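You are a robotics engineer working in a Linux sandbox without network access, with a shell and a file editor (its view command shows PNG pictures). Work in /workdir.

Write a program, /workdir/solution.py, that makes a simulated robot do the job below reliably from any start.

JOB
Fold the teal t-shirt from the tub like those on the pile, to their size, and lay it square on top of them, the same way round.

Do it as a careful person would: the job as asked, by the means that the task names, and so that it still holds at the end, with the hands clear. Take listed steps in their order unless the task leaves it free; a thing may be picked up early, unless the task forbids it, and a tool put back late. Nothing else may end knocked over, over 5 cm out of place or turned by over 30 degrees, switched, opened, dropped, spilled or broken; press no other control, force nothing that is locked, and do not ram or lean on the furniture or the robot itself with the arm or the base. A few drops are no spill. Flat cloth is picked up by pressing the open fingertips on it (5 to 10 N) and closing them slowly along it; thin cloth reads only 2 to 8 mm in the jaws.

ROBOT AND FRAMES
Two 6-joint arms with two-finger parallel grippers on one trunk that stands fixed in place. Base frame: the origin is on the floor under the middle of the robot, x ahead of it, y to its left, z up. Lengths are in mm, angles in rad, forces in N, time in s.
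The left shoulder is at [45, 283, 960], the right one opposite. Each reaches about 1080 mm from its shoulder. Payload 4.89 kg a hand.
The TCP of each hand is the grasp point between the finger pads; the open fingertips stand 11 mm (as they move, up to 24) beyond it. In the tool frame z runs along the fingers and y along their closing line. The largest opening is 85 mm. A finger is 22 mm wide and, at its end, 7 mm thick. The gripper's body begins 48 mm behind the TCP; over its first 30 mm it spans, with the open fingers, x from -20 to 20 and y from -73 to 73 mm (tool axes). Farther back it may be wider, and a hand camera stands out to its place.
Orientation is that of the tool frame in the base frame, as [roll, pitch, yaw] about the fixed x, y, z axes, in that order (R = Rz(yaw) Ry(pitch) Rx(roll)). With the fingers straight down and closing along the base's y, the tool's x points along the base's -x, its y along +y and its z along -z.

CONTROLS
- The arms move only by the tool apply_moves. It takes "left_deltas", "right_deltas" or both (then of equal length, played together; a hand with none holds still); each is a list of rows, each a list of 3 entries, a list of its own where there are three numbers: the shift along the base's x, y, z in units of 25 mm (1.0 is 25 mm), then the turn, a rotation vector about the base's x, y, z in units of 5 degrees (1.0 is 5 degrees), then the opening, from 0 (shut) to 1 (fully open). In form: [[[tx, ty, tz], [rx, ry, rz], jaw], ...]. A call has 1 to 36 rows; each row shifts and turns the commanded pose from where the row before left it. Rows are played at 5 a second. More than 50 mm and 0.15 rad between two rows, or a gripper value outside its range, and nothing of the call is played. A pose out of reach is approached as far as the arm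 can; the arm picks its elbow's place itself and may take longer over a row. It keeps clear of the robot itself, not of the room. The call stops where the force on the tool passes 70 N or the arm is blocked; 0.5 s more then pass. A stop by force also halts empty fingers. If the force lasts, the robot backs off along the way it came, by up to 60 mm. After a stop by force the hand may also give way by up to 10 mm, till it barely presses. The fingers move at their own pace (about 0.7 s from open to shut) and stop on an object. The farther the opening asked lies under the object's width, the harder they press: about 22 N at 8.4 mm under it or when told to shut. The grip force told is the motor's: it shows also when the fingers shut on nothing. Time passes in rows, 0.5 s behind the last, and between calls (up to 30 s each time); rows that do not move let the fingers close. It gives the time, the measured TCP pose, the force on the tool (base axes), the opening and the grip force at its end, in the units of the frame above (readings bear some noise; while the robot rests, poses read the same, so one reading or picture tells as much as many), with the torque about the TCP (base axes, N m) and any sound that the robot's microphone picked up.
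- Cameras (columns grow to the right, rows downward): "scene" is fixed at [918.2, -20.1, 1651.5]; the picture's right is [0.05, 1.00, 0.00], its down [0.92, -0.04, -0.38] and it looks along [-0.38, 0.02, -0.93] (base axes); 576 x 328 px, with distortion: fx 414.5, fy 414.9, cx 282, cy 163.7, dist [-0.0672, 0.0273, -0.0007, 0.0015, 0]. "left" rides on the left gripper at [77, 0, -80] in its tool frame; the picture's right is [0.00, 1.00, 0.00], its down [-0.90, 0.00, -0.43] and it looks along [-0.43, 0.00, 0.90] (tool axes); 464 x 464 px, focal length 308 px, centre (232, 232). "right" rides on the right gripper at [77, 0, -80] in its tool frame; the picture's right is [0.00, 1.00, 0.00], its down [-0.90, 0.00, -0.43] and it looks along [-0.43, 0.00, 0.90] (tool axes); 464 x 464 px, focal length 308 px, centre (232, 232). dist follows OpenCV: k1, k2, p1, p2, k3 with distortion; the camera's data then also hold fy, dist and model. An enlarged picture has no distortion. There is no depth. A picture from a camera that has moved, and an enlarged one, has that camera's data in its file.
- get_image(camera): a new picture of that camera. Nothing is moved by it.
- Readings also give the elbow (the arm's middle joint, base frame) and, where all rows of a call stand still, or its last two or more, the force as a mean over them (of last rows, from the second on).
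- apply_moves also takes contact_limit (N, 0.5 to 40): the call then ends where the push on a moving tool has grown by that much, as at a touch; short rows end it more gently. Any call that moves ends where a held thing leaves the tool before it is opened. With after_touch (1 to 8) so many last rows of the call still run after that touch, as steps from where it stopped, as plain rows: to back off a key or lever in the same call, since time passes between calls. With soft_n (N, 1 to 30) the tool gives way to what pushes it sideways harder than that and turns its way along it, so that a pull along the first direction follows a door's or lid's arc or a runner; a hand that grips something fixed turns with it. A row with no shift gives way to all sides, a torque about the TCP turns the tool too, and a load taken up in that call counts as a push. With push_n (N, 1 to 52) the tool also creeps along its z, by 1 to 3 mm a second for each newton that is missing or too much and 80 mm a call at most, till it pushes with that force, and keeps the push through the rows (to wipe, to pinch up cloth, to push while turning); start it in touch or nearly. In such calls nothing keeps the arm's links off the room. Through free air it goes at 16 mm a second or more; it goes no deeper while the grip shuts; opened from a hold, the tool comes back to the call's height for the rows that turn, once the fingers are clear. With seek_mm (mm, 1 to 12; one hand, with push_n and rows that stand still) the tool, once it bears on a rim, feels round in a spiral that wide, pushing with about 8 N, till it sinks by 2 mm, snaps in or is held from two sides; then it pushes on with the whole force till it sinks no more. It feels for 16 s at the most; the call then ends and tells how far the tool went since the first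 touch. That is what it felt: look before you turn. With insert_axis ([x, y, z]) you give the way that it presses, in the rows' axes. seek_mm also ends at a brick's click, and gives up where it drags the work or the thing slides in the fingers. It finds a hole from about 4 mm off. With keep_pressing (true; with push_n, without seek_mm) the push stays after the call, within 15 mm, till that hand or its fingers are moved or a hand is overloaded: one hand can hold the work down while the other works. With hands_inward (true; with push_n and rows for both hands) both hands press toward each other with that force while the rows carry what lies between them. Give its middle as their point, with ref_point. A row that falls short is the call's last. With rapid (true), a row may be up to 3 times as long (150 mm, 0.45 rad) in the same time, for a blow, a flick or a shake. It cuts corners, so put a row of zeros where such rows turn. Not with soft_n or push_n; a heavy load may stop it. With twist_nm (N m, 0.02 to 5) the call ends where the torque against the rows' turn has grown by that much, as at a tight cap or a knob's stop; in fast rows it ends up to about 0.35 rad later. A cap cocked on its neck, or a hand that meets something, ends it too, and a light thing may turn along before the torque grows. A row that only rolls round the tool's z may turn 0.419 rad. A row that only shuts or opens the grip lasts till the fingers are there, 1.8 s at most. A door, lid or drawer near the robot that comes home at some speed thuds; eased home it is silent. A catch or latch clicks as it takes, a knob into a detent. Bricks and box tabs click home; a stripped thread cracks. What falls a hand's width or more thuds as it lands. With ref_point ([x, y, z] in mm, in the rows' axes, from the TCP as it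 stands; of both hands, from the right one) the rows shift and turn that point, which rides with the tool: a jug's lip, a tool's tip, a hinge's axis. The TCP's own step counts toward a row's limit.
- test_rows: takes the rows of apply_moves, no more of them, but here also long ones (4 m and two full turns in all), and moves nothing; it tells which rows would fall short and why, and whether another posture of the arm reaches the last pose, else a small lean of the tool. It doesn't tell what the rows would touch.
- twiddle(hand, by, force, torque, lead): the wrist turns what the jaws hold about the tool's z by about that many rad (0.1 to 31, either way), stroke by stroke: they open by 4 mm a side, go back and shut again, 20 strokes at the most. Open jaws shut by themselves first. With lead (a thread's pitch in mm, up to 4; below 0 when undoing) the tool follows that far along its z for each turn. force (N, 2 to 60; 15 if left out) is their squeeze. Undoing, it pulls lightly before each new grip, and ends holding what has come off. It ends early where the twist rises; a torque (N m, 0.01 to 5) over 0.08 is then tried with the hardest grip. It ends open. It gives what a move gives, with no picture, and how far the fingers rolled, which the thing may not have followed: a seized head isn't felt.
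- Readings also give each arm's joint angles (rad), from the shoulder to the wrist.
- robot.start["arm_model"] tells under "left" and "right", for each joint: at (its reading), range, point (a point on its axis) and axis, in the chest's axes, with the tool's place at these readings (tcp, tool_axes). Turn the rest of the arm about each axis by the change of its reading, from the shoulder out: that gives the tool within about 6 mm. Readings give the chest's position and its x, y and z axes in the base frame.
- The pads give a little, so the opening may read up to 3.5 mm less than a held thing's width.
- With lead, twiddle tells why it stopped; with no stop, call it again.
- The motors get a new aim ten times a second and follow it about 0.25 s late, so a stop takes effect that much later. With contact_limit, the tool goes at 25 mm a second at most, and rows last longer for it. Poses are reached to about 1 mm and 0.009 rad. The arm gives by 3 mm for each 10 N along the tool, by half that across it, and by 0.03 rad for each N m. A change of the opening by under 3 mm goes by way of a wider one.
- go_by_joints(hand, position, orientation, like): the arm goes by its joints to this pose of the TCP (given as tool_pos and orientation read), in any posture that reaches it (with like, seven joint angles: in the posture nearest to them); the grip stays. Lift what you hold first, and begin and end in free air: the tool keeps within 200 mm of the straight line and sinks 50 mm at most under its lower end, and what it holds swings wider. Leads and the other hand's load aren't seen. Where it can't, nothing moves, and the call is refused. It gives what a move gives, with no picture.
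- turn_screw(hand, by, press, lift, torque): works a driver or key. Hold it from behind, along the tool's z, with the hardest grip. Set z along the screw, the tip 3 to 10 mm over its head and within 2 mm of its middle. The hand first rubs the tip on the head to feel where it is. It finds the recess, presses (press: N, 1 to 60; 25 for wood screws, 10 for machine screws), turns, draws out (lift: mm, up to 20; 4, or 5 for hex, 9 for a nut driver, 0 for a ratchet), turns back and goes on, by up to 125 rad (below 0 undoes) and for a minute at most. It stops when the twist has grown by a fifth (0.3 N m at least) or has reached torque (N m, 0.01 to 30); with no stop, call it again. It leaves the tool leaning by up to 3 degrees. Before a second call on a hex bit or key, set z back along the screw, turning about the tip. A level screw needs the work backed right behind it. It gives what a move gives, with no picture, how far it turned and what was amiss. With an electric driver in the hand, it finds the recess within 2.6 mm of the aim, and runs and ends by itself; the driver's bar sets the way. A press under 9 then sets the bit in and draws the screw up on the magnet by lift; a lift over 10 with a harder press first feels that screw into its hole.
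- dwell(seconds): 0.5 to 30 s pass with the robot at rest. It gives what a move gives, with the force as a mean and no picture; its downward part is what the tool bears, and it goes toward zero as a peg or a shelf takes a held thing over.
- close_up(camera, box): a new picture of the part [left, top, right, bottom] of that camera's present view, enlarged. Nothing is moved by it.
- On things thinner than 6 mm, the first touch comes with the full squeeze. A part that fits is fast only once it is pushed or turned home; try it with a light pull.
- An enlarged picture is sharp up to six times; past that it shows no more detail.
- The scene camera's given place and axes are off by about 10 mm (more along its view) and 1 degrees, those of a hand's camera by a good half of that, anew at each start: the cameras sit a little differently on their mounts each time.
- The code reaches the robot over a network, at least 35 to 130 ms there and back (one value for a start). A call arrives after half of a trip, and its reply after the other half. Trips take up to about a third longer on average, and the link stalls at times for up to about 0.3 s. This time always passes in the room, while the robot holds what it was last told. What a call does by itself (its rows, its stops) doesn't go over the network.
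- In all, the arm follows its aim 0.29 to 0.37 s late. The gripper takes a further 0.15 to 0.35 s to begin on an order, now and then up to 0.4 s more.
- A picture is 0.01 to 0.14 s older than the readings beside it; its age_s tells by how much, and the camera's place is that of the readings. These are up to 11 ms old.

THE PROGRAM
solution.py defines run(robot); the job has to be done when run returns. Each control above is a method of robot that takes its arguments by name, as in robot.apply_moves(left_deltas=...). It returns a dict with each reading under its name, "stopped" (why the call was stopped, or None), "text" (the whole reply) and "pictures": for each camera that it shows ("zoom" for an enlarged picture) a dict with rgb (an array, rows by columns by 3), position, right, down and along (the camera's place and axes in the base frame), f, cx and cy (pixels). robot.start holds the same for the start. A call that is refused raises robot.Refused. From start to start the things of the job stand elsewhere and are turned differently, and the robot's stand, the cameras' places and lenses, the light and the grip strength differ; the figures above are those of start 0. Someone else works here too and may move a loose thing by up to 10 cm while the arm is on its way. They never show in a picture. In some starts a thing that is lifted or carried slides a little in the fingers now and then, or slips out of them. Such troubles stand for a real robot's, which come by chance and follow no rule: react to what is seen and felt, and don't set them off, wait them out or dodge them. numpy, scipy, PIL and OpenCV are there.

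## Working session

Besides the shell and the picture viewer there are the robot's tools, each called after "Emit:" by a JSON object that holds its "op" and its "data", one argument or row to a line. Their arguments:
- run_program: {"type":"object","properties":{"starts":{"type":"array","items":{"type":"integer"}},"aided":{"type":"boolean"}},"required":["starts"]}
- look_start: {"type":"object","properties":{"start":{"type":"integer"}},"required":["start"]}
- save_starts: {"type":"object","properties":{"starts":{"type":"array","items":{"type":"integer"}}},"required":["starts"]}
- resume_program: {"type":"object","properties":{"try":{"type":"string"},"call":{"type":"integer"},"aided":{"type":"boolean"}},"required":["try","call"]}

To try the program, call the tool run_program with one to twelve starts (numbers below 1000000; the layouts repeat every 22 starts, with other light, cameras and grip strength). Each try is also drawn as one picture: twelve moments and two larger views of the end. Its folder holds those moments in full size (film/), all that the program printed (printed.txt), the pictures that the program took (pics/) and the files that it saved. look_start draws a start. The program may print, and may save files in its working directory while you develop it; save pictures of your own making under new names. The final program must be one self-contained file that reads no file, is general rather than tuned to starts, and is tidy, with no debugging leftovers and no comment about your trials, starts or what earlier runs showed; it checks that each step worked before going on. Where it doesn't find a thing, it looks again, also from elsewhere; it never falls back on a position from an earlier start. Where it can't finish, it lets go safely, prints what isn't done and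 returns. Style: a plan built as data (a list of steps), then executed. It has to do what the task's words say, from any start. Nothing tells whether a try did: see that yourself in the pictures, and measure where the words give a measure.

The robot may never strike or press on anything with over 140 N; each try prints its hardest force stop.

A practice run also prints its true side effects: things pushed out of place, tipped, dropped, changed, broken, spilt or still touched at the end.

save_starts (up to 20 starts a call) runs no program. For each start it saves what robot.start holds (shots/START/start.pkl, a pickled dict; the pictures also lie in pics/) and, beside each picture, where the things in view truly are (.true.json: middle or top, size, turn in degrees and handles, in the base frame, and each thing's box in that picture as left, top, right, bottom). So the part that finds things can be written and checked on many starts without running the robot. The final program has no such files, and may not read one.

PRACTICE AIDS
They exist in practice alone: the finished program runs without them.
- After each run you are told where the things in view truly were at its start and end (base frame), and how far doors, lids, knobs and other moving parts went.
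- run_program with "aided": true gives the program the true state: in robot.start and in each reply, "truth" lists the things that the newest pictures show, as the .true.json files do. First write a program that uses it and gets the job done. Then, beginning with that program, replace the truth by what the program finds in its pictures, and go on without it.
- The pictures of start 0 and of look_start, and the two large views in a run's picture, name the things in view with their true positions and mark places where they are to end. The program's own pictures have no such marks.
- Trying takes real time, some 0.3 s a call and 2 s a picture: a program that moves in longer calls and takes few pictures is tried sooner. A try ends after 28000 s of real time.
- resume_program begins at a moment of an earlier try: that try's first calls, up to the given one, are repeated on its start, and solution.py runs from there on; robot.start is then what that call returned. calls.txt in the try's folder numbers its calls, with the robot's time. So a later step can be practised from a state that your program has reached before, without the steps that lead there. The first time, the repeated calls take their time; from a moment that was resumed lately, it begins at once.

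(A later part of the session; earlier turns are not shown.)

View /workdir/pics/m2.png

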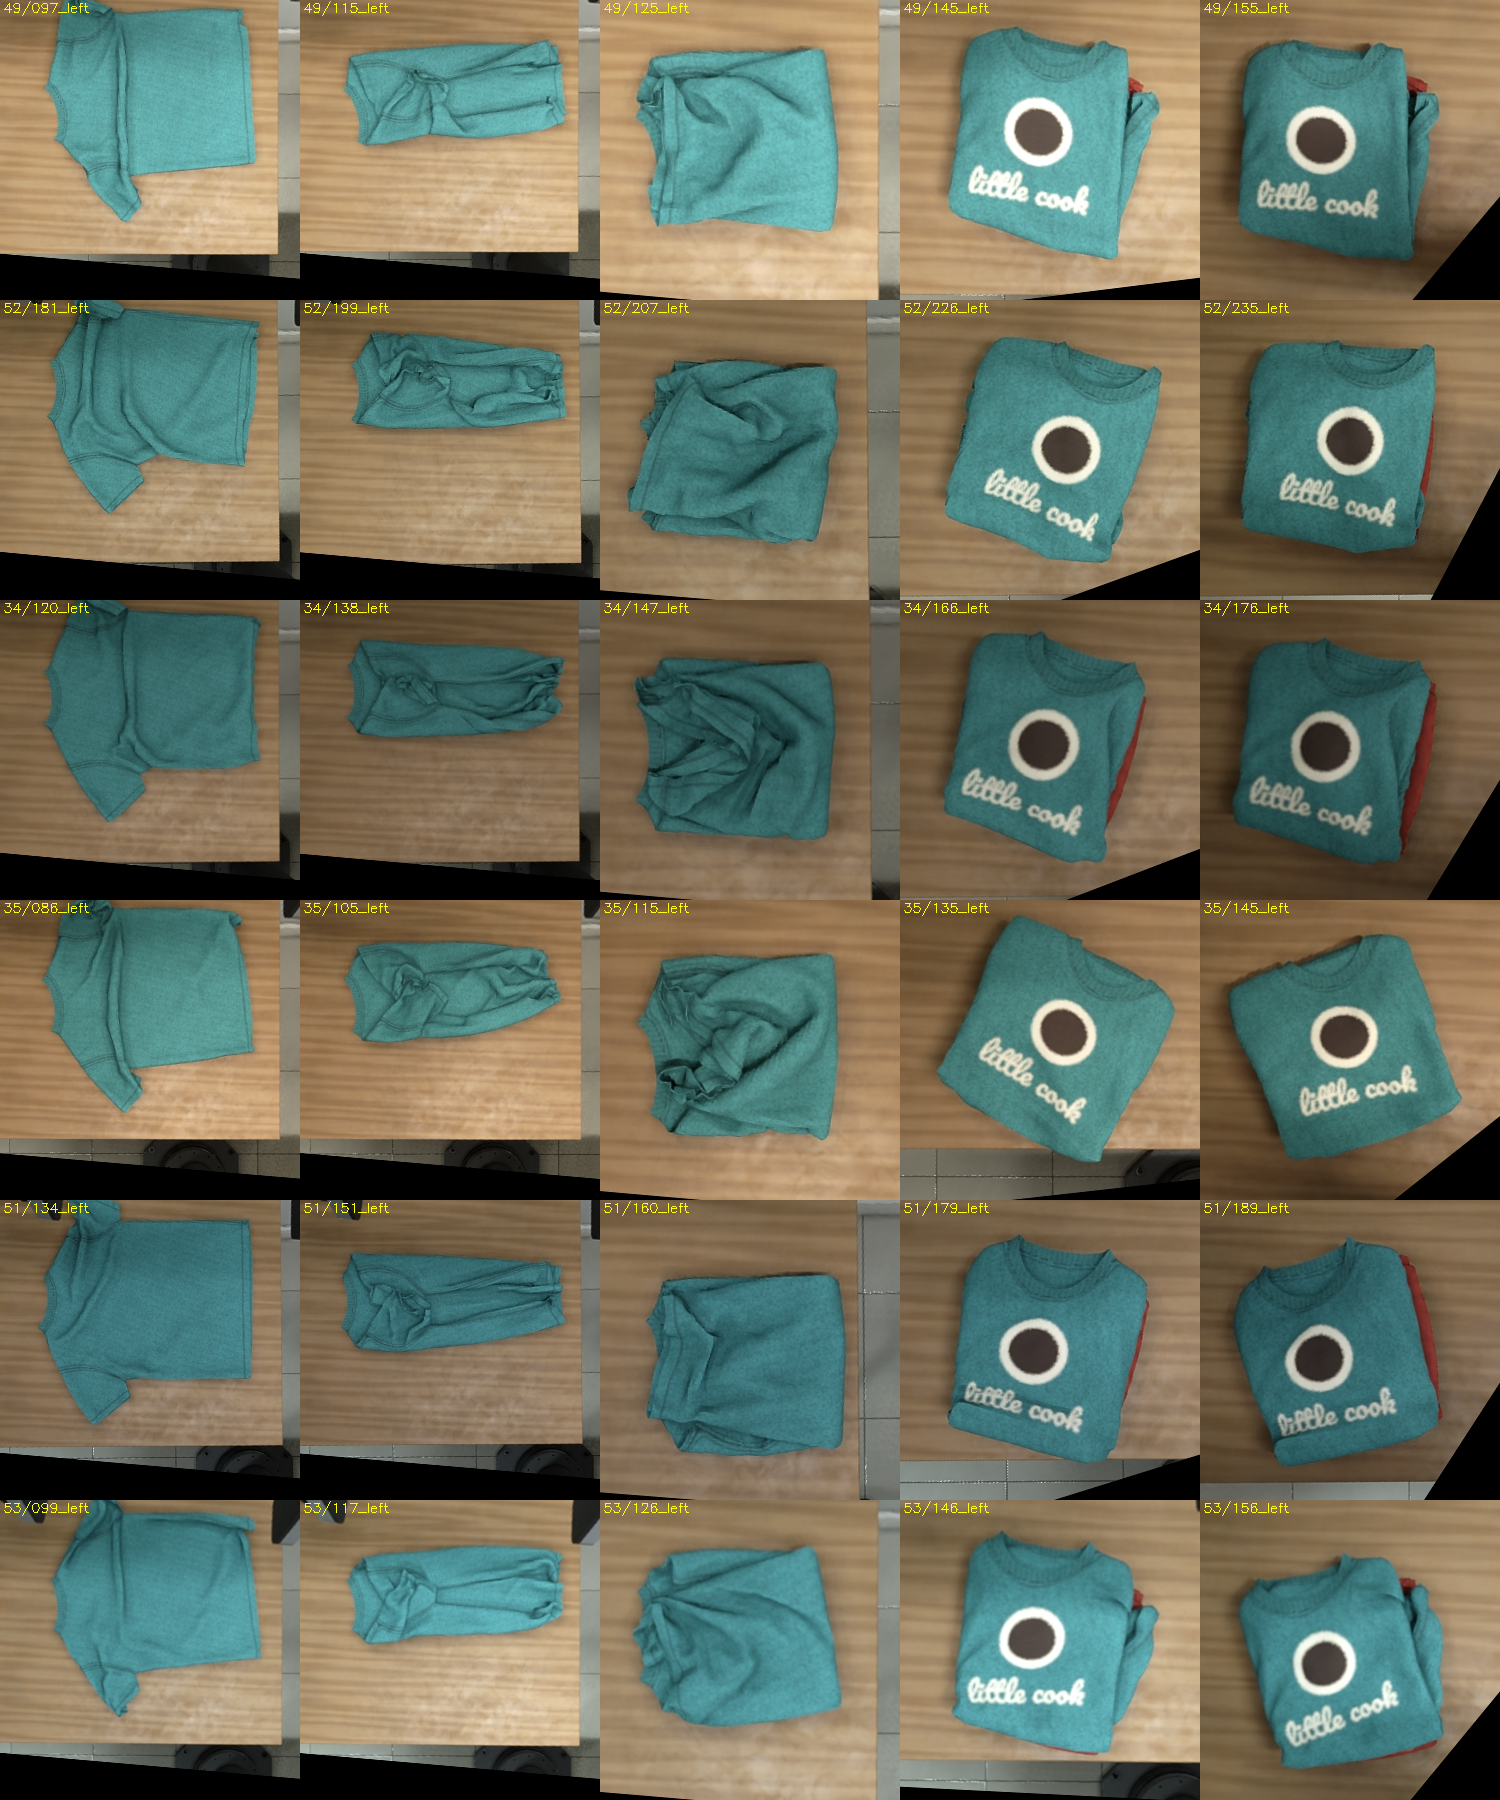

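```bash
cd /workdir; for k in 42 43 53; do echo == $k; grep -n -B4 -A4 -i "70 N\|force on" runs/024_start$k/log.txt | cut -c1-250; done
```

```text
== 42
21-#18 t=25.4 real=44 n=9 r=[635,-72,1105] F=[0,0,0] w=85.6  ([[779,-176,741],[757,-90,741],[882,-64,741],[712,-154,742],[845,-5,742]],869,0.16)
22-#19 pic right
23-STAGE feel the table t 25.4
24-#20 t=29.1 real=50 n=9 l=[535,280,802] F=[0,-1,0] w=84.9 r=[429,-454,1110] F=[0,0,0] w=85.6  ([[779,-176,741],[757,-90,741],[882,-64,741],[712,-154,742],[845,-5,742]],869,0.16)
25:#21 t=32.1 real=53 n=5 contact_limit l=[536,280,751] F=[0,0,1] w=84.9 stopped in row 4 (left hand): the force on the tool changed  stopped in row 4 (left hand): the force on the tool changed by as much as was asked; the commanded pose now lies on 
26-#22 t=33.6 real=55 n=4 l=[535,281,925] F=[0,0,0] w=84.9  ([[779,-176,741],[757,-90,741],[882,-64,741],[712,-154,742],[845,-5,742]],869,0.16)
27-STAGE slide the tub aside t 33.6
28-#23 t=35.7 real=57 n=7 l=[432,-52,1142] F=[-1,0,0] w=84.9 r=[430,-455,1109] F=[0,0,0] w=85.6  ([[779,-176,741],[757,-90,741],[882,-64,741],[712,-154,742],[845,-5,742]],869,0.16)
29-#24 pic left
--
49-#40 t=81.4 real=731 n=8 l=[582,167,1278] F=[0,0,-1] w=84.7 r=[429,-454,1110] F=[0,0,0] w=85.6  ([[590,130,762],[495,50,741],[488,-27,748],[612,421,756],[629,172,758]],785,0.42)
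50-#41 pic left
51-#42 t=84.0 real=736 n=9 l=[481,-14,817] F=[1,0,0] w=42.6  ([[590,130,762],[495,50,741],[488,-27,748],[612,421,756],[629,172,758]],785,0.42)
52-#43 t=85.4 real=749 n=3 l=[482,-13,772] F=[0,0,0] w=42.6  ([[590,130,762],[495,50,741],[489,-27,749],[612,421,756],[629,172,758]],785,0.42)
53:#44 t=93.5 real=970 n=7 push_n l=[482,-14,766] F=[-1,2,8] w=3.9  ([[589,129,761],[495,50,741],[481,-23,747],[612,421,756],[629,172,758]],784,0.41)
54:#45 t=101.5 real=1170 n=36 l=[544,129,1080] F=[0,0,0] w=3.4  ([[513,-13,741],[538,-25,769],[545,137,1061],[469,-152,754],[480,84,798]],1069,0.23)
55-#46 t=104.3 real=1214 n=11 l=[609,434,775] F=[0,0,0] w=3.4  ([[537,89,741],[572,85,764],[610,442,756],[509,-40,755],[498,205,755]],782,0.34)
56-#47 t=107.4 real=1260 n=8 r=[528,41,1090] F=[1,0,1] w=85.6  ([[537,90,741],[572,85,764],[610,443,757],[509,-40,755],[498,206,755]],782,0.34)
57-#48 pic right
58-#49 t=111.6 real=1329 n=16 r=[504,-43,817] F=[-1,0,0] w=42.5  ([[537,90,741],[572,85,764],[610,443,757],[509,-40,755],[498,206,755]],782,0.34)
--
72-#59 t=135.6 real=1615 n=3 l=[678,-148,772] F=[0,0,0] w=41.9 r=[384,-72,773] F=[0,-1,0] w=42.8  ([[371,-86,749],[368,252,742],[710,362,749],[680,-146,763],[587,112,746]],769,0.7)
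73-#60 t=144.1 real=1730 n=7 push_n l=[679,-148,764] F=[-2,0,8] w=3.8 r=[384,-71,766] F=[0,1,6] w=4.1  ([[372,-82,752],[367,250,742],[710,361,749],[678,-147,762],[587,111,746]],774,0.68)
74-SPREAD 455 -10 30
75-#61 t=148.7 real=1806 n=20 l=[268,242,1248] F=[-1,0,0] w=3.8 r=[242,-56,1220] F=[0,-1,-1] w=4.1  ([[242,-58,1199],[282,-72,921],[290,196,746],[268,243,1246],[212,280,978]],1252,0.13)
76:#62 t=151.2 real=1843 n=10 contact_limit l=[272,278,1249] F=[0,-2,-1] w=3.8 r=[239,-92,1220] F=[0,3,0] w=4.1 stopped in row 5 (left hand): the force on the tool changed  stopped in row 5 (left hand): the force on the tool changed by as much as was
77-#63 t=155.6 real=1913 n=18 l=[776,219,778] F=[-1,-2,1] w=3.8 r=[717,-122,777] F=[1,1,0] w=4.1  ([[718,-129,756],[459,-117,742],[316,194,741],[776,221,775],[558,327,742]],780,0.85)
78-#64 t=158.0 real=1940 n=6 l=[776,220,894] F=[0,0,-1] w=34.0 r=[717,-122,892] F=[0,0,0] w=33.9  ([[751,-100,742],[467,-117,742],[316,194,741],[792,225,766],[556,329,742]],770,0.87)
79-#65 t=160.3 real=1944 n=8 l=[486,83,1278] F=[1,-1,0] w=85.5 r=[430,-455,1109] F=[0,0,0] w=33.9  ([[751,-100,742],[467,-117,742],[316,194,741],[793,225,766],[556,329,742]],770,0.87)
80-#66 pic left
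--
95-STAGE fold the near side in t 177.2
96-FLAT 15:-76/168 60:-80/176 120:-88/174 180:-92/174 240:-96/173 300:-100/244 360:-104/234 410:-107/151
97-#75 t=179.8 real=2123 n=8 l=[328,192,818] F=[-1,1,0] w=42.8 r=[442,-112,815] F=[0,0,0] w=43.3  ([[632,-112,758],[460,-119,742],[321,197,741],[564,205,765],[563,332,742]],774,0.7)
98-#76 t=181.1 real=2130 n=3 l=[326,192,773] F=[-1,0,-1] w=42.8 r=[439,-113,769] F=[-1,0,0] w=43.3  ([[632,-112,758],[459,-118,742],[321,197,741],[564,205,765],[563,332,742]],774,0.7)
99:#77 t=184.6 real=2169 n=7 push_n l=[327,192,765] F=[-6,1,14] w=10.8 r=[441,-112,768] F=[0,0,3] w=10.8 stopped in row 5 (left hand): the force on the tool passed i stops so far: 1, the hardest at 70 N stopped in row 5 (left hand): the force on the 
100:#78 t=188.0 real=2219 n=14 l=[580,217,780] F=[-1,0,4] w=4.0 r=[585,-98,769] F=[1,0,0] w=4.1  stops so far: 1, the hardest at 70 N ([[639,-114,758],[554,-109,758],[568,217,767],[580,201,745],[566,333,742]],783,0.5)
101:#79 t=191.0 real=2259 n=7 l=[619,222,896] F=[1,0,0] w=34.5 r=[625,-95,885] F=[0,1,0] w=33.8  stops so far: 1, the hardest at 70 N ([[640,-114,758],[552,-110,756],[601,210,788],[578,200,752],[566,333,742]],799,0.51)
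102:#80 t=193.2 real=2265 n=7 l=[486,83,1281] F=[0,0,0] w=85.3 r=[430,-455,1109] F=[1,0,0] w=33.8  stops so far: 1, the hardest at 70 N ([[640,-114,758],[552,-110,756],[601,211,788],[578,200,752],[566,333,742]],800,0.51)
103-#81 pic left
104-BODY fill 0.66 [602,-130] way 95.7 476x199 A 91 blunt [20, 12] stray [2, 1] slv [-24, 18] print 0 sh [226, 448]
105-PROFILE 1 15:-81/102 60:-86/108 120:-92/107 180:-94/104 240:-98/100 300:-100/96 360:-106/94 410:-109/89
106-#82 zoom left
107-GATE the near side did not fold straigh [0.02 0.03] 
108-STAGE fold the shirt in half t 193.2
109:#83 t=197.2 real=2272 n=14 l=[671,-112,816] F=[0,-1,0] w=42.6 r=[520,-111,817] F=[-1,0,0] w=43.0  stops so far: 1, the hardest at 70 N ([[640,-114,758],[552,-110,756],[601,211,788],[578,200,752],[566,333,742]],800,0.51)
110:#84 t=198.5 real=2281 n=3 l=[674,-110,773] F=[1,0,0] w=42.6 r=[518,-111,773] F=[0,0,1] w=43.1  stops so far: 1, the hardest at 70 N ([[640,-114,758],[553,-111,755],[601,210,788],[578,200,752],[566,333,742]],800,0.51)
111:#85 t=203.4 real=2359 n=7 push_n l=[673,-110,769] F=[-2,2,8] w=5.1 r=[520,-110,767] F=[2,-1,6] w=4.7  stops so far: 1, the hardest at 70 N ([[646,-119,761],[544,-110,774],[603,200,787],[578,192,752],[572,326,742]],799,0.49)
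112:#86 t=208.1 real=2442 n=20 l=[654,253,785] F=[0,0,0] w=4.3 r=[500,240,784] F=[0,-1,0] w=4.1  stops so far: 1, the hardest at 70 N ([[622,254,768],[527,250,787],[616,182,761],[583,148,754],[578,273,742]],791,0.25)
113:#87 t=210.6 real=2480 n=6 l=[654,283,901] F=[0,0,-1] w=34.4 r=[499,271,901] F=[0,-1,1] w=34.0  stops so far: 1, the hardest at 70 N ([[614,261,744],[533,273,747],[617,180,762],[583,148,753],[578,273,742]],783,0.26)
114:#88 t=213.6 real=2484 n=12 l=[620,140,1117] F=[0,0,-1] w=85.4 r=[430,-456,1109] F=[0,0,-1] w=34.0  stops so far: 1, the hardest at 70 N ([[614,261,744],[533,273,747],[617,180,762],[583,148,753],[578,273,742]],783,0.26)
115-#89 pic left
116-PACKET [590,162] way 93.5 221x201 out 11 extent [234. 205.] -100:-97/98 -70:-101/102 -35:-101/102 0:-101/102 35:-101/101 70:-101/97 100:-85/94
117-GATE the folded shirt has not the pile' [0.29 0.08 0.15 0.05 0.46] 
118-STAGE bring the pile within reach t 213.6
119:#90 t=216.3 real=2489 n=9 l=[484,762,1114] F=[-1,0,-1] w=85.4 r=[431,-455,1110] F=[0,1,0] w=34.0  stops so far: 1, the hardest at 70 N ([[614,261,744],[533,273,747],[617,180,762],[583,148,753],[578,273,742]],783,0.26)
120-#91 pic left
121-PILE [453,738] way 11.8 229x204 [('red', [454.0, 739.0, 771.0], -78.0, [215.0, 244.0, 21.0]), ('yel', [464.0, 751.0, 750.0], -80.0, [215.0, 244.0, 21.0])]
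122-SLIDE to [440,430] way -12.0 229x204
123:#92 t=218.5 real=2493 n=7 l=[424,876,840] F=[0,0,0] w=85.4  stops so far: 1, the hardest at 70 N ([[614,261,744],[533,273,747],[617,180,762],[583,148,753],[578,273,742]],783,0.26)
124:#93 t=222.7 real=2497 n=6 contact_limit l=[424,878,751] F=[1,0,1] w=85.4  stops so far: 1, the hardest at 70 N ([[614,261,744],[533,273,747],[617,180,762],[583,148,753],[578,273,742]],783,0.26)
125:#94 t=226.6 real=2506 n=16 l=[464,538,753] F=[0,1,0] w=85.4  stops so far: 1, the hardest at 70 N ([[614,261,744],[533,273,747],[617,180,762],[583,148,753],[578,273,742]],783,0.26)
126:#95 t=228.4 real=2508 n=6 l=[470,569,904] F=[0,0,0] w=85.4  stops so far: 1, the hardest at 70 N ([[614,261,744],[533,273,747],[617,180,762],[583,148,753],[578,273,742]],783,0.26)
127:#96 t=230.5 real=2511 n=7 l=[478,431,1115] F=[-1,0,0] w=85.4 r=[430,-455,1108] F=[0,1,0] w=34.0  stops so far: 1, the hardest at 70 N ([[614,261,744],[533,273,747],[617,180,762],[583,148,753],[578,273,742]],783,0.26)
128-#97 pic left
129-PILE [438,424] way -13.4 229x204 [('red', [439.0, 425.0, 771.0], -103.0, [215.0, 244.0, 21.0]), ('yel', [447.0, 420.0, 750.0], -106.0, [215.0, 244.0, 21.0])]
130-STAGE lay the shirt on the pile t 230.5
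131:#98 t=232.5 real=2514 n=6 l=[628,157,1116] F=[-1,-1,1] w=85.4 r=[430,-455,1110] F=[1,1,-1] w=34.0  stops so far: 1, the hardest at 70 N ([[614,261,744],[533,273,747],[617,180,762],[583,148,753],[578,273,742]],783,0.26)
132-#99 pic left
133-GATE the folded shirt has not the pile' [0.24 0.09 0.24 0.04 0.54] 
134:#100 t=236.3 real=2519 n=14 l=[674,82,819] F=[0,0,2] w=43.4 r=[519,65,818] F=[0,0,0] w=42.8  stops so far: 1, the hardest at 70 N ([[614,261,744],[533,273,747],[617,180,762],[583,148,753],[578,273,742]],783,0.26)
135:#101 t=237.6 real=2532 n=3 l=[676,81,774] F=[0,0,1] w=43.4 r=[517,65,774] F=[0,0,0] w=42.8  stops so far: 1, the hardest at 70 N ([[614,261,744],[533,273,747],[618,179,762],[583,147,753],[578,273,742]],782,0.26)
136:#102 t=245.4 real=2724 n=7 push_n l=[675,82,773] F=[1,-1,7] w=8.5 r=[519,65,772] F=[-1,1,7] w=8.0  stops so far: 1, the hardest at 70 N ([[619,250,745],[533,262,747],[621,171,762],[584,141,753],[578,267,742]],781,0.24)
137:#103 t=252.1 real=2866 n=30 l=[370,520,818] F=[1,-2,4] w=8.4 r=[338,365,819] F=[2,1,2] w=8.0  stops so far: 1, the hardest at 70 N ([[527,478,786],[497,341,791],[469,433,795],[453,416,809],[557,386,778]],826,0.26)
138:#104 t=255.4 real=2926 n=8 l=[342,526,933] F=[0,0,1] w=34.5 r=[317,372,932] F=[0,0,-1] w=34.0  stops so far: 1, the hardest at 70 N ([[528,478,786],[498,341,790],[471,432,795],[455,416,809],[556,386,777]],825,0.28)
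139:#105 t=258.3 real=2930 n=11 l=[478,425,1125] F=[0,0,0] w=85.3 r=[430,-454,1110] F=[-1,0,0] w=34.0  stops so far: 1, the hardest at 70 N ([[528,478,786],[498,341,790],[471,432,795],[455,416,809],[556,386,777]],825,0.28)
140-#106 pic left
141-PILE [442,428] way -13.3 229x204 [('red', [439.0, 425.0, 771.0], -103.0, [215.0, 244.0, 21.0]), ('yel', [447.0, 420.0, 750.0], -106.0, [215.0, 244.0, 21.0])]
142-TOP [442,428] way -13.3 234x217 out 8 extent [243. 228.] local [0. 0.] print 1532 [-32.  -3.] TRUE [437.0, 427.0, 797.0] [[307.0, 357.0, 799.0], [535.0, 300.0, 787.0], [561.0, 503.0, 790.0], [355.0, 541.0, 802.0]] 825.0 0.28
143-#107 zoom left
144-GATE the folded shirt has not the pile' [-0.22 -0.49  0.33  0.56  0.32] 
145-GATE the shirt did not land square on t [0.26 0.01] 
146-STAGE slide the pile back with the shirt on it t 258.3
147:#108 t=259.6 real=2932 n=2 l=[481,428,1127] F=[0,-1,0] w=85.3 r=[430,-455,1108] F=[0,0,0] w=34.0  stops so far: 1, the hardest at 70 N ([[528,478,786],[498,341,790],[471,432,795],[455,416,809],[556,386,777]],825,0.28)
148-#109 pic left
149-PILE [442,428] way -13.4 229x204 [('red', [439.0, 425.0, 771.0], -103.0, [215.0, 244.0, 21.0]), ('yel', [447.0, 420.0, 750.0], -106.0, [215.0, 244.0, 21.0])]
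150-TOP [442,428] way -13.3 234x217 out 9 extent [243. 229.] local [-0. -0.] print 1531 [-32.  -3.] TRUE [437.0, 427.0, 797.0] [[307.0, 357.0, 799.0], [535.0, 300.0, 787.0], [561.0, 503.0, 790.0], [355.0, 541.0, 802.0]] 825.0 0.28
151-SLIDE to [453,738] way 11.8 229x204
152:#110 t=262.2 real=2936 n=8 l=[405,272,839] F=[0,0,0] w=85.3  stops so far: 1, the hardest at 70 N ([[528,478,786],[498,341,790],[471,432,795],[455,416,809],[556,386,777]],825,0.28)
153:#111 t=266.3 real=2940 n=6 contact_limit l=[405,271,754] F=[0,-1,0] w=84.6  stops so far: 1, the hardest at 70 N ([[528,478,786],[498,341,790],[471,432,795],[455,416,809],[556,386,777]],825,0.28)
154:#112 t=270.4 real=3018 n=17 l=[476,629,754] F=[0,-1,-2] w=85.0  stops so far: 1, the hardest at 70 N ([[497,832,786],[537,698,788],[469,764,795],[463,742,809],[567,763,774]],825,0.28)
155:#113 t=272.2 real=3028 n=6 l=[483,598,904] F=[0,0,-1] w=85.0  stops so far: 1, the hardest at 70 N ([[497,832,786],[537,698,788],[469,764,795],[463,742,809],[567,763,774]],825,0.28)
156:#114 t=274.1 real=3030 n=6 l=[484,763,1126] F=[0,0,-1] w=85.0 r=[430,-456,1108] F=[0,0,0] w=34.0  stops so far: 1, the hardest at 70 N ([[497,832,786],[537,698,788],[469,764,795],[463,742,809],[567,763,774]],825,0.28)
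157-#115 pic left
158-PILE [445,746] way 15.4 229x204 [('red', [443.0, 742.0, 771.0], -75.0, [215.0, 244.0, 21.0]), ('yel', [453.0, 747.0, 750.0], -76.0, [215.0, 244.0, 21.0])]
159-TOP [445,746] way 15.4 235x216 out 9 extent [243. 228.] local [0. 0.] print 1504 [-32.  -2.] TRUE [441.0, 744.0, 797.0] [[314.0, 804.0, 803.0], [362.0, 619.0, 800.0], [588.0, 678.0, 786.0], [516.0, 869.0, 790.0]] 825.0 0.28
160-#116 zoom left
--
162-GATE the folded shirt has not the pile' [-0.25 -0.46  0.33  0.55  0.36] 
163-GATE the shirt does not lie square on t [0. 0.] 
164-STAGE put the pile back t 274.1
165-STAGE put the tub back t 274.1
166:#117 t=277.4 real=3036 n=8 l=[846,397,1166] F=[0,1,0] w=84.7 r=[431,-455,1108] F=[0,0,0] w=34.0  stops so far: 1, the hardest at 70 N ([[497,832,786],[537,698,788],[469,764,795],[463,742,809],[567,763,774]],825,0.28)
167-#118 pic left
168-TUB [907,394] way -89.7 238x189 [916.0, 395.0, 775.0] -90.0
169:#119 t=280.9 real=3041 n=9 l=[816,393,844] F=[0,0,0] w=46.6  stops so far: 1, the hardest at 70 N ([[497,832,786],[537,698,788],[469,764,795],[463,742,809],[567,763,774]],825,0.28)
170:#120 t=283.7 real=3044 n=4 contact_limit l=[814,393,790] F=[0,0,0] w=46.6  stops so far: 1, the hardest at 70 N ([[497,832,786],[537,698,788],[469,764,795],[463,742,809],[567,763,774]],825,0.28)
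171:#121 t=285.6 real=3047 n=2 l=[814,393,790] F=[-1,0,1] w=2.8  stops so far: 1, the hardest at 70 N ([[497,832,786],[537,698,788],[469,764,795],[463,742,809],[567,763,774]],825,0.28)
172:#122 t=290.4 real=3057 n=21 l=[392,-82,790] F=[0,0,0] w=2.8  stops so far: 1, the hardest at 70 N ([[497,832,786],[537,698,788],[469,764,795],[463,742,809],[567,763,774]],825,0.28)
173:#123 t=292.7 real=3060 n=5 l=[392,-81,890] F=[0,0,0] w=34.3  stops so far: 1, the hardest at 70 N ([[497,832,786],[537,698,788],[469,764,795],[463,742,809],[567,763,774]],825,0.28)
174:#124 t=294.4 real=3062 n=5 l=[448,-24,1145] F=[0,0,0] w=85.3 r=[430,-456,1110] F=[0,0,0] w=34.0  stops so far: 1, the hardest at 70 N ([[497,832,786],[537,698,788],[469,764,795],[463,742,809],[567,763,774]],825,0.28)
175-#125 pic left
176-TUB [421,6] way -18.9 238x189 [421.0, 7.0, 775.0] -19.0
177-STAGE take the hands clear t 294.4
178:#126 t=296.5 real=3065 n=7 l=[450,406,1118] F=[0,0,0] w=85.3 r=[430,-454,1109] F=[0,1,0] w=34.0  stops so far: 1, the hardest at 70 N ([[497,832,786],[537,698,788],[469,764,795],[463,742,809],[567,763,774]],825,0.28)
179-PRINT The shirt lies folded on the pile.
< truncated lines 118-249 >
...] w=4.9 stopped in row 6 (left hand): the force on the tool changed  stopped in row 6 (left hand): the force on the tool changed by as much as was as
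64-#54 t=129.7 real=1638 n=15 l=[803,607,775] F=[0,0,1] w=3.5 r=[762,90,775] F=[0,0,1] w=4.9  ([[677,122,751],[546,313,747],[802,608,757],[598,142,750],[625,396,742]],781,0.47)
65-#55 t=132.3 real=1664 n=6 l=[802,609,892] F=[0,0,0] w=34.8 r=[760,90,890] F=[1,0,-1] w=33.8  ([[676,125,752],[546,315,747],[810,603,749],[600,144,749],[624,399,742]],779,0.49)
66-STAGE lay the shirt flat t 132.3
67-#56 t=135.1 real=1667 n=10 l=[578,332,1276] F=[0,0,0] w=85.1 r=[433,-207,1101] F=[0,0,0] w=33.8  ([[676,125,752],[546,315,747],[810,603,749],[600,144,749],[624,399,742]],779,0.49)
--
72-#59 t=139.6 real=1678 n=3 l=[805,585,774] F=[0,1,0] w=42.8 r=[565,316,772] F=[0,0,0] w=42.7  ([[676,125,752],[546,315,747],[810,603,749],[600,144,749],[624,399,742]],779,0.49)
73-#60 t=144.0 real=1748 n=7 push_n l=[806,585,764] F=[-2,0,7] w=4.3 r=[566,316,767] F=[1,-2,7] w=3.5  ([[666,129,752],[556,317,749],[813,602,755],[594,151,749],[617,399,742]],778,0.47)
74-SPREAD 455 65 0
75-#61 t=148.5 real=1831 n=18 l=[368,595,1236] F=[0,-1,0] w=4.3 r=[336,243,1234] F=[0,1,0] w=3.5  ([[300,328,909],[337,262,1228],[367,603,1217],[387,485,787],[386,443,1048]],1248,0.1)
76:#62 t=151.4 real=1874 n=10 contact_limit l=[372,639,1233] F=[-1,-3,-1] w=4.3 r=[331,199,1233] F=[0,3,0] w=3.4 stopped in row 6 (left hand): the force on the tool changed  stopped in row 6 (left hand): the force on the tool changed by as much as wa
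77-#63 t=155.9 real=1941 n=18 l=[840,583,776] F=[0,-1,1] w=4.3 r=[813,166,776] F=[-1,2,1] w=3.4  ([[496,165,750],[814,183,765],[844,598,763],[454,494,750],[695,441,742]],782,0.71)
78-#64 t=158.5 real=1964 n=6 l=[840,582,893] F=[-1,1,1] w=33.8 r=[812,164,890] F=[0,0,0] w=34.5  ([[497,164,750],[827,174,755],[847,573,759],[454,494,750],[694,441,742]],773,0.73)
79-#65 t=161.3 real=1967 n=10 l=[576,333,1274] F=[0,0,1] w=85.4 r=[428,-204,1105] F=[0,0,0] w=34.5  ([[497,164,750],[827,174,755],[847,573,759],[454,494,750],[694,441,742]],773,0.73)
80-#66 pic left
--
84-#68 t=165.4 real=1979 n=3 l=[447,507,772] F=[1,0,-1] w=42.5 r=[510,180,772] F=[0,-1,0] w=42.3  ([[497,165,749],[827,174,755],[847,573,759],[455,494,750],[694,441,742]],773,0.73)
85-#69 t=169.2 real=2037 n=7 push_n l=[447,508,766] F=[1,0,6] w=5.3 r=[511,180,766] F=[1,-1,6] w=3.7  ([[496,163,748],[823,168,751],[841,571,761],[460,500,746],[690,439,742]],773,0.71)
86-SPREAD 455 -10 30
87-#70 t=173.2 real=2112 n=16 l=[359,506,1251] F=[0,0,0] w=5.1 r=[329,180,1221] F=[0,0,-1] w=3.3  ([[330,174,1193],[305,158,922],[415,441,769],[356,480,1246],[320,478,1005]],1260,0.12)
88:#71 t=175.8 real=2159 n=10 contact_limit l=[361,543,1250] F=[0,-2,-1] w=5.1 r=[327,144,1220] F=[0,3,0] w=3.3 stopped in row 5 (left hand): the force on the tool changed  stopped in row 5 (left hand): the force on the tool changed by as much as was
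89-#72 t=181.2 real=2250 n=18 l=[867,483,778] F=[0,0,-1] w=5.1 r=[807,114,776] F=[0,0,0] w=3.3  ([[807,100,751],[539,102,742],[414,408,741],[868,462,761],[648,552,744]],778,0.81)
90-#73 t=184.9 real=2279 n=6 l=[868,480,893] F=[0,-1,0] w=34.2 r=[807,113,892] F=[0,-1,0] w=34.2  ([[802,124,766],[542,102,743],[414,408,741],[887,449,752],[647,552,742]],769,0.84)
91-#74 t=187.5 real=2282 n=8 l=[574,338,1273] F=[0,0,0] w=85.3 r=[434,-204,1101] F=[0,-1,0] w=33.5  ([[802,124,766],[542,102,743],[414,408,741],[887,449,752],[647,552,742]],769,0.84)
92-#75 pic left
--
107-STAGE fold the near side in t 206.8
108-FLAT 15:-85/150 60:-92/151 120:-98/153 180:-101/154 240:-101/158 300:-99/250 360:-98/206 410:-93/132
109-#84 t=210.7 real=2462 n=13 l=[428,408,817] F=[0,0,0] w=42.7 r=[537,112,815] F=[-1,0,1] w=42.7  ([[694,115,750],[546,97,742],[420,405,741],[628,439,750],[650,554,742]],784,0.66)
110-#85 t=212.1 real=2468 n=3 l=[422,408,772] F=[1,0,-1] w=42.7 r=[535,110,770] F=[1,0,0] w=42.7  ([[694,115,750],[545,99,743],[420,405,741],[628,439,750],[650,554,742]],783,0.66)
111:#86 t=215.8 real=2511 n=7 push_n l=[424,409,766] F=[0,0,2] w=4.7 r=[539,111,768] F=[-1,0,2] w=4.2 stopped in row 6 (left hand): the force on the tool passed i stops so far: 1, the hardest at 70 N stopped in row 6 (left hand): the force on the too
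112:#87 t=218.9 real=2564 n=12 l=[663,426,778] F=[-1,-1,4] w=4.7 r=[656,116,773] F=[-1,0,0] w=4.2  stops so far: 1, the hardest at 70 N ([[696,113,750],[634,119,753],[650,425,757],[634,439,744],[651,553,742]],781,0.48)
113:#88 t=222.2 real=2611 n=7 l=[700,429,895] F=[0,0,0] w=34.2 r=[693,117,893] F=[0,-1,0] w=34.0  stops so far: 1, the hardest at 70 N ([[696,113,751],[644,111,762],[702,430,770],[636,438,748],[651,553,742]],778,0.47)
114:#89 t=225.4 real=2614 n=12 l=[578,332,1274] F=[0,-1,0] w=85.3 r=[426,-206,1097] F=[0,0,0] w=34.0  stops so far: 1, the hardest at 70 N ([[696,113,751],[644,111,762],[702,430,770],[636,438,748],[651,553,742]],778,0.47)
115-#90 pic left
116-BODY fill 0.61 [695,100] way 94.1 464x190 A 84 blunt [32, 29] stray [4, 1] slv [4, -5] print 0 sh [433, 389]
117-PROFILE 1 15:-87/72 60:-94/85 120:-100/91 180:-104/88 240:-103/86 300:-101/84 360:-101/91 410:-95/94
118-#91 zoom left
119-GATE the near side did not fold straigh [0.25 0.06] 
120-STAGE fold the shirt in half t 225.4
121:#92 t=229.4 real=2621 n=13 l=[761,119,819] F=[-1,0,1] w=42.6 r=[630,112,821] F=[0,0,1] w=43.3  stops so far: 1, the hardest at 70 N ([[696,113,751],[644,111,762],[702,430,770],[636,438,748],[651,553,742]],778,0.47)
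122:#93 t=230.8 real=2631 n=3 l=[763,115,773] F=[-1,-1,0] w=42.6 r=[624,109,772] F=[0,0,0] w=43.3  stops so far: 1, the hardest at 70 N ([[697,111,755],[647,115,761],[702,430,770],[636,438,748],[651,553,742]],778,0.48)
123:#94 t=240.0 real=2808 n=7 push_n l=[762,114,768] F=[1,1,8] w=5.1 r=[625,110,769] F=[-1,1,7] w=3.0  stops so far: 1, the hardest at 70 N ([[702,90,752],[648,101,753],[704,419,770],[637,428,748],[653,544,742]],778,0.47)
124:#95 t=245.7 real=2906 n=24 l=[749,327,784] F=[0,0,-1] w=5.0 r=[616,297,786] F=[0,0,-1] w=2.0  stops so far: 1, the hardest at 70 N ([[689,307,790],[646,293,775],[760,228,753],[691,228,747],[718,338,742]],794,0.25)
125:#96 t=248.7 real=2942 n=6 l=[746,355,897] F=[0,0,-1] w=33.8 r=[610,323,900] F=[0,0,0] w=33.8  stops so far: 1, the hardest at 70 N ([[678,338,750],[647,297,765],[760,227,753],[691,228,747],[718,338,742]],791,0.26)
126:#97 t=251.7 real=2946 n=11 l=[733,203,1117] F=[0,1,0] w=85.0 r=[428,-204,1103] F=[0,0,1] w=33.8  stops so far: 1, the hardest at 70 N ([[678,338,750],[647,297,765],[760,227,753],[691,228,747],[718,338,742]],791,0.26)
127-#98 pic left
128-PACKET [715,225] way 98.6 222x206 out 14 extent [238. 218.] -100:-96/102 -70:-94/104 -35:-102/106 0:-107/104 35:-111/103 70:-110/94 100:-88/75
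129-GATE the folded shirt has not the pile' [ 0.2  -0.12  0.32  0.43  0.57] 
130-STAGE bring the pile within reach t 251.7
131:#99 t=254.8 real=2951 n=11 l=[549,1007,1119] F=[0,1,0] w=85.0 r=[433,-205,1104] F=[0,-1,1] w=33.8  stops so far: 1, the hardest at 70 N ([[678,338,750],[647,297,765],[760,227,753],[691,228,747],[718,338,742]],791,0.26)
132-#100 pic left
133-PILE [558,1018] way 7.8 226x203 [('red', [558.0, 1018.0, 771.0], -82.0, [215.0, 244.0, 21.0]), ('yel', [570.0, 1029.0, 750.0], -84.0, [215.0, 244.0, 21.0])]
134-SLIDE to [495,400] way -12.0 226x203
135:#101 t=257.1 real=2955 n=6 l=[538,1162,840] F=[0,1,0] w=85.0  stops so far: 1, the hardest at 70 N ([[678,338,750],[647,297,765],[760,227,753],[691,228,747],[718,338,742]],791,0.26)
136:#102 t=261.4 real=2960 n=6 contact_limit l=[542,1158,754] F=[0,1,0] w=85.0  stops so far: 1, the hardest at 70 N ([[678,338,750],[647,297,765],[760,227,753],[691,228,747],[718,338,742]],791,0.26)
137:#103 t=268.0 real=2974 n=29 l=[517,508,754] F=[0,0,0] w=85.0  stops so far: 1, the hardest at 70 N ([[678,338,750],[647,297,765],[760,227,753],[691,228,747],[718,338,742]],791,0.26)
138:#104 t=270.0 real=2976 n=6 l=[524,537,903] F=[0,0,0] w=85.0  stops so far: 1, the hardest at 70 N ([[678,338,750],[647,297,765],[760,227,753],[691,228,747],[718,338,742]],791,0.26)
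139:#105 t=272.2 real=2980 n=7 l=[534,399,1115] F=[-1,0,-1] w=85.0 r=[429,-204,1103] F=[-1,0,0] w=33.8  stops so far: 1, the hardest at 70 N ([[678,338,750],[647,297,765],[760,227,753],[691,228,747],[718,338,742]],791,0.26)
140-#106 pic left
141-PILE [488,397] way -14.9 227x201 [('red', [488.0, 398.0, 771.0], -105.0, [215.0, 244.0, 21.0]), ('yel', [498.0, 392.0, 750.0], -107.0, [215.0, 244.0, 21.0])]
142-STAGE lay the shirt on the pile t 272.2
143:#107 t=274.2 real=2983 n=5 l=[752,220,1108] F=[-1,0,-1] w=85.0 r=[431,-205,1103] F=[0,0,0] w=33.8  stops so far: 1, the hardest at 70 N ([[678,338,750],[647,297,765],[760,227,753],[691,228,747],[718,338,742]],791,0.26)
144-#108 pic left
145-GATE the folded shirt has not the pile' [ 0.18 -0.23  0.33  0.48  0.57] 
146:#109 t=278.1 real=2988 n=14 l=[805,153,821] F=[0,0,0] w=43.2 r=[647,121,818] F=[0,1,0] w=41.8  stops so far: 1, the hardest at 70 N ([[678,338,750],[647,297,765],[760,227,753],[691,228,747],[718,338,742]],791,0.26)
147:#110 t=279.5 real=3002 n=3 l=[811,146,773] F=[0,0,1] w=43.2 r=[647,120,772] F=[-1,0,1] w=41.8  stops so far: 1, the hardest at 70 N ([[680,337,750],[647,297,766],[760,227,753],[692,227,747],[718,338,742]],790,0.26)
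148:#111 t=285.2 real=3140 n=7 push_n l=[811,146,772] F=[-2,1,6] w=8.5 r=[648,121,772] F=[-1,0,8] w=7.6  stops so far: 1, the hardest at 70 N ([[695,331,747],[649,289,765],[764,220,751],[695,223,747],[725,333,742]],788,0.25)
149:#112 t=291.6 real=3277 n=28 l=[419,498,818] F=[2,-1,4] w=8.1 r=[381,337,819] F=[0,0,1] w=6.1  stops so far: 1, the hardest at 70 N ([[615,419,783],[535,275,790],[520,432,796],[524,376,809],[621,402,775]],821,0.27)
150:#113 t=294.9 real=3317 n=7 l=[393,507,934] F=[-1,0,0] w=33.3 r=[356,343,934] F=[0,1,0] w=34.0  stops so far: 1, the hardest at 70 N ([[616,420,781],[535,274,788],[520,432,797],[525,376,809],[621,403,773]],818,0.29)
151:#114 t=297.5 real=3320 n=9 l=[526,394,1125] F=[0,-1,0] w=85.3 r=[424,-205,1103] F=[0,0,0] w=34.0  stops so far: 1, the hardest at 70 N ([[616,420,781],[535,274,788],[520,432,797],[525,376,809],[621,403,773]],818,0.29)
152-#115 pic left
153-PILE [497,396] way -6.2 227x201 [('red', [488.0, 398.0, 771.0], -105.0, [215.0, 244.0, 21.0]), ('yel', [498.0, 392.0, 750.0], -107.0, [215.0, 244.0, 21.0])]
154-TOP [496,398] way -6.0 236x219 out 17 extent [256. 238.] local [-0.  2.] print 1461 [-30.  25.] TRUE [494.0, 401.0, 795.0] [[369.0, 326.0, 797.0], [597.0, 304.0, 774.0], [627.0, 475.0, 784.0], [414.0, 513.0, 807.0]] 818.0 0.29
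155-#116 zoom left
156-GATE the folded shirt has not the pile' [-0.33 -0.65  0.66  0.82  0.71] 
157-GATE the shirt did not land square on t [0.42 0.99] 
158-STAGE slide the pile back with the shirt on it t 297.5
159:#117 t=299.0 real=3323 n=2 l=[536,394,1123] F=[0,0,1] w=85.3 r=[433,-204,1103] F=[0,0,0] w=34.0  stops so far: 1, the hardest at 70 N ([[616,420,781],[535,274,788],[520,432,797],[525,376,809],[621,403,773]],818,0.29)
160-#118 pic left
161-PILE [496,395] way -6.0 227x201 [('red', [488.0, 398.0, 771.0], -105.0, [215.0, 244.0, 21.0]), ('yel', [498.0, 392.0, 750.0], -107.0, [215.0, 244.0, 21.0])]
162-TOP [497,398] way -5.8 236x218 out 19 extent [258. 239.] local [0. 3.] print 1450 [-31.  25.] TRUE [494.0, 401.0, 795.0] [[369.0, 326.0, 797.0], [597.0, 304.0, 774.0], [627.0, 475.0, 784.0], [414.0, 513.0, 807.0]] 818.0 0.29
163-SLIDE to [558,1018] way 7.8 226x203
164:#119 t=301.8 real=3327 n=9 l=[476,236,839] F=[0,0,0] w=85.3  stops so far: 1, the hardest at 70 N ([[616,420,781],[535,274,788],[520,432,797],[525,376,809],[621,403,773]],818,0.29)
165:#120 t=306.0 real=3332 n=6 contact_limit l=[482,236,754] F=[0,0,0] w=85.3  stops so far: 1, the hardest at 70 N ([[616,420,781],[535,274,788],[520,432,797],[525,376,809],[621,403,773]],818,0.29)
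166:#121 t=312.6 real=3458 n=29 l=[571,909,754] F=[-1,-1,1] w=85.3  stops so far: 1, the hardest at 70 N ([[640,1097,778],[629,934,786],[547,1067,797],[575,1017,808],[653,1081,771]],817,0.29)
167:#122 t=314.6 real=3469 n=6 l=[576,879,903] F=[0,0,0] w=85.3  stops so far: 1, the hardest at 70 N ([[640,1097,778],[628,931,786],[547,1067,797],[575,1017,808],[653,1081,771]],817,0.29)
168:#123 t=316.4 real=3471 n=5 l=[550,1009,1137] F=[0,0,0] w=85.3 r=[431,-205,1103] F=[0,0,0] w=34.0  stops so far: 1, the hardest at 70 N ([[640,1097,778],[628,931,786],[547,1067,797],[575,1017,808],[653,1081,771]],817,0.29)
169-#124 pic left
170-PILE [540,1025] way 16.4 227x201 [('red', [532.0, 1021.0, 771.0], -81.0, [215.0, 244.0, 21.0]), ('yel', [546.0, 1027.0, 750.0], -81.0, [215.0, 244.0, 21.0])]
171-TOP [539,1028] way 16.6 235x219 out 16 extent [252. 238.] local [-1.  3.] print 1487 [-28.  26.] TRUE [536.0, 1028.0, 794.0] [[418.0, 1097.0, 806.0], [453.0, 906.0, 797.0], [670.0, 980.0, 772.0], [628.0, 1148.0, 779.0]] 817.0 0.29
172-#125 zoom left
--
174-GATE the folded shirt has not the pile' [-0.31 -0.64  0.57  0.83  0.69] 
175-GATE the shirt does not lie square on t [0.15 0.02] 
176-STAGE put the pile back t 316.4
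177-STAGE put the tub back t 316.4
178:#126 t=320.0 real=3476 n=8 l=[870,624,1174] F=[0,-1,1] w=85.3 r=[431,-205,1103] F=[0,0,0] w=34.0  stops so far: 1, the hardest at 70 N ([[640,1097,778],[628,931,786],[547,1067,797],[575,1017,808],[653,1081,771]],817,0.29)
179-#127 pic left
180-TUB [990,651] way 89.8 239x189 [1005.0, 650.0, 775.0] 90.0
181:#128 t=323.5 real=3481 n=8 l=[901,650,841] F=[0,0,1] w=47.0  stops so far: 1, the hardest at 70 N ([[640,1097,778],[628,931,786],[547,1067,797],[575,1017,808],[653,1081,771]],817,0.29)
182:#129 t=326.5 real=3484 n=4 contact_limit l=[899,650,790] F=[0,0,0] w=47.0  stops so far: 1, the hardest at 70 N ([[640,1097,778],[628,931,786],[547,1067,797],[575,1017,808],[653,1081,771]],817,0.29)
183:#130 t=328.5 real=3487 n=2 l=[899,650,791] F=[1,-1,1] w=2.6  stops so far: 1, the hardest at 70 N ([[640,1097,778],[628,931,786],[547,1067,797],[575,1017,808],[653,1081,771]],817,0.29)
184:#131 t=332.5 real=3494 n=16 l=[562,404,791] F=[0,2,0] w=3.1  stops so far: 1, the hardest at 70 N ([[640,1097,778],[628,931,786],[547,1067,797],[575,1017,808],[653,1081,771]],817,0.29)
185:#132 t=334.9 real=3497 n=5 l=[562,399,890] F=[0,0,0] w=34.3  stops so far: 1, the hardest at 70 N ([[640,1097,778],[628,931,786],[547,1067,797],[575,1017,808],[653,1081,771]],817,0.29)
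186:#133 t=336.7 real=3499 n=5 l=[628,311,1140] F=[0,0,0] w=85.4 r=[430,-205,1103] F=[0,-1,0] w=34.0  stops so far: 1, the hardest at 70 N ([[640,1097,778],[628,931,786],[547,1067,797],[575,1017,808],[653,1081,771]],817,0.29)
187-#134 pic left
188-TUB [589,315] way 17.5 239x189 [590.0, 315.0, 775.0] 17.0
189-STAGE take the hands clear t 336.7
190:#135 t=338.9 real=3502 n=6 l=[451,655,1114] F=[0,-1,1] w=85.4 r=[430,-205,1104] F=[0,0,0] w=34.0  stops so far: 1, the hardest at 70 N ([[640,1097,778],[628,931,786],[547,1067,797],[575,1017,808],[653,1081,771]],817,0.29)
191-PRINT The shirt lies folded on the pile.
```

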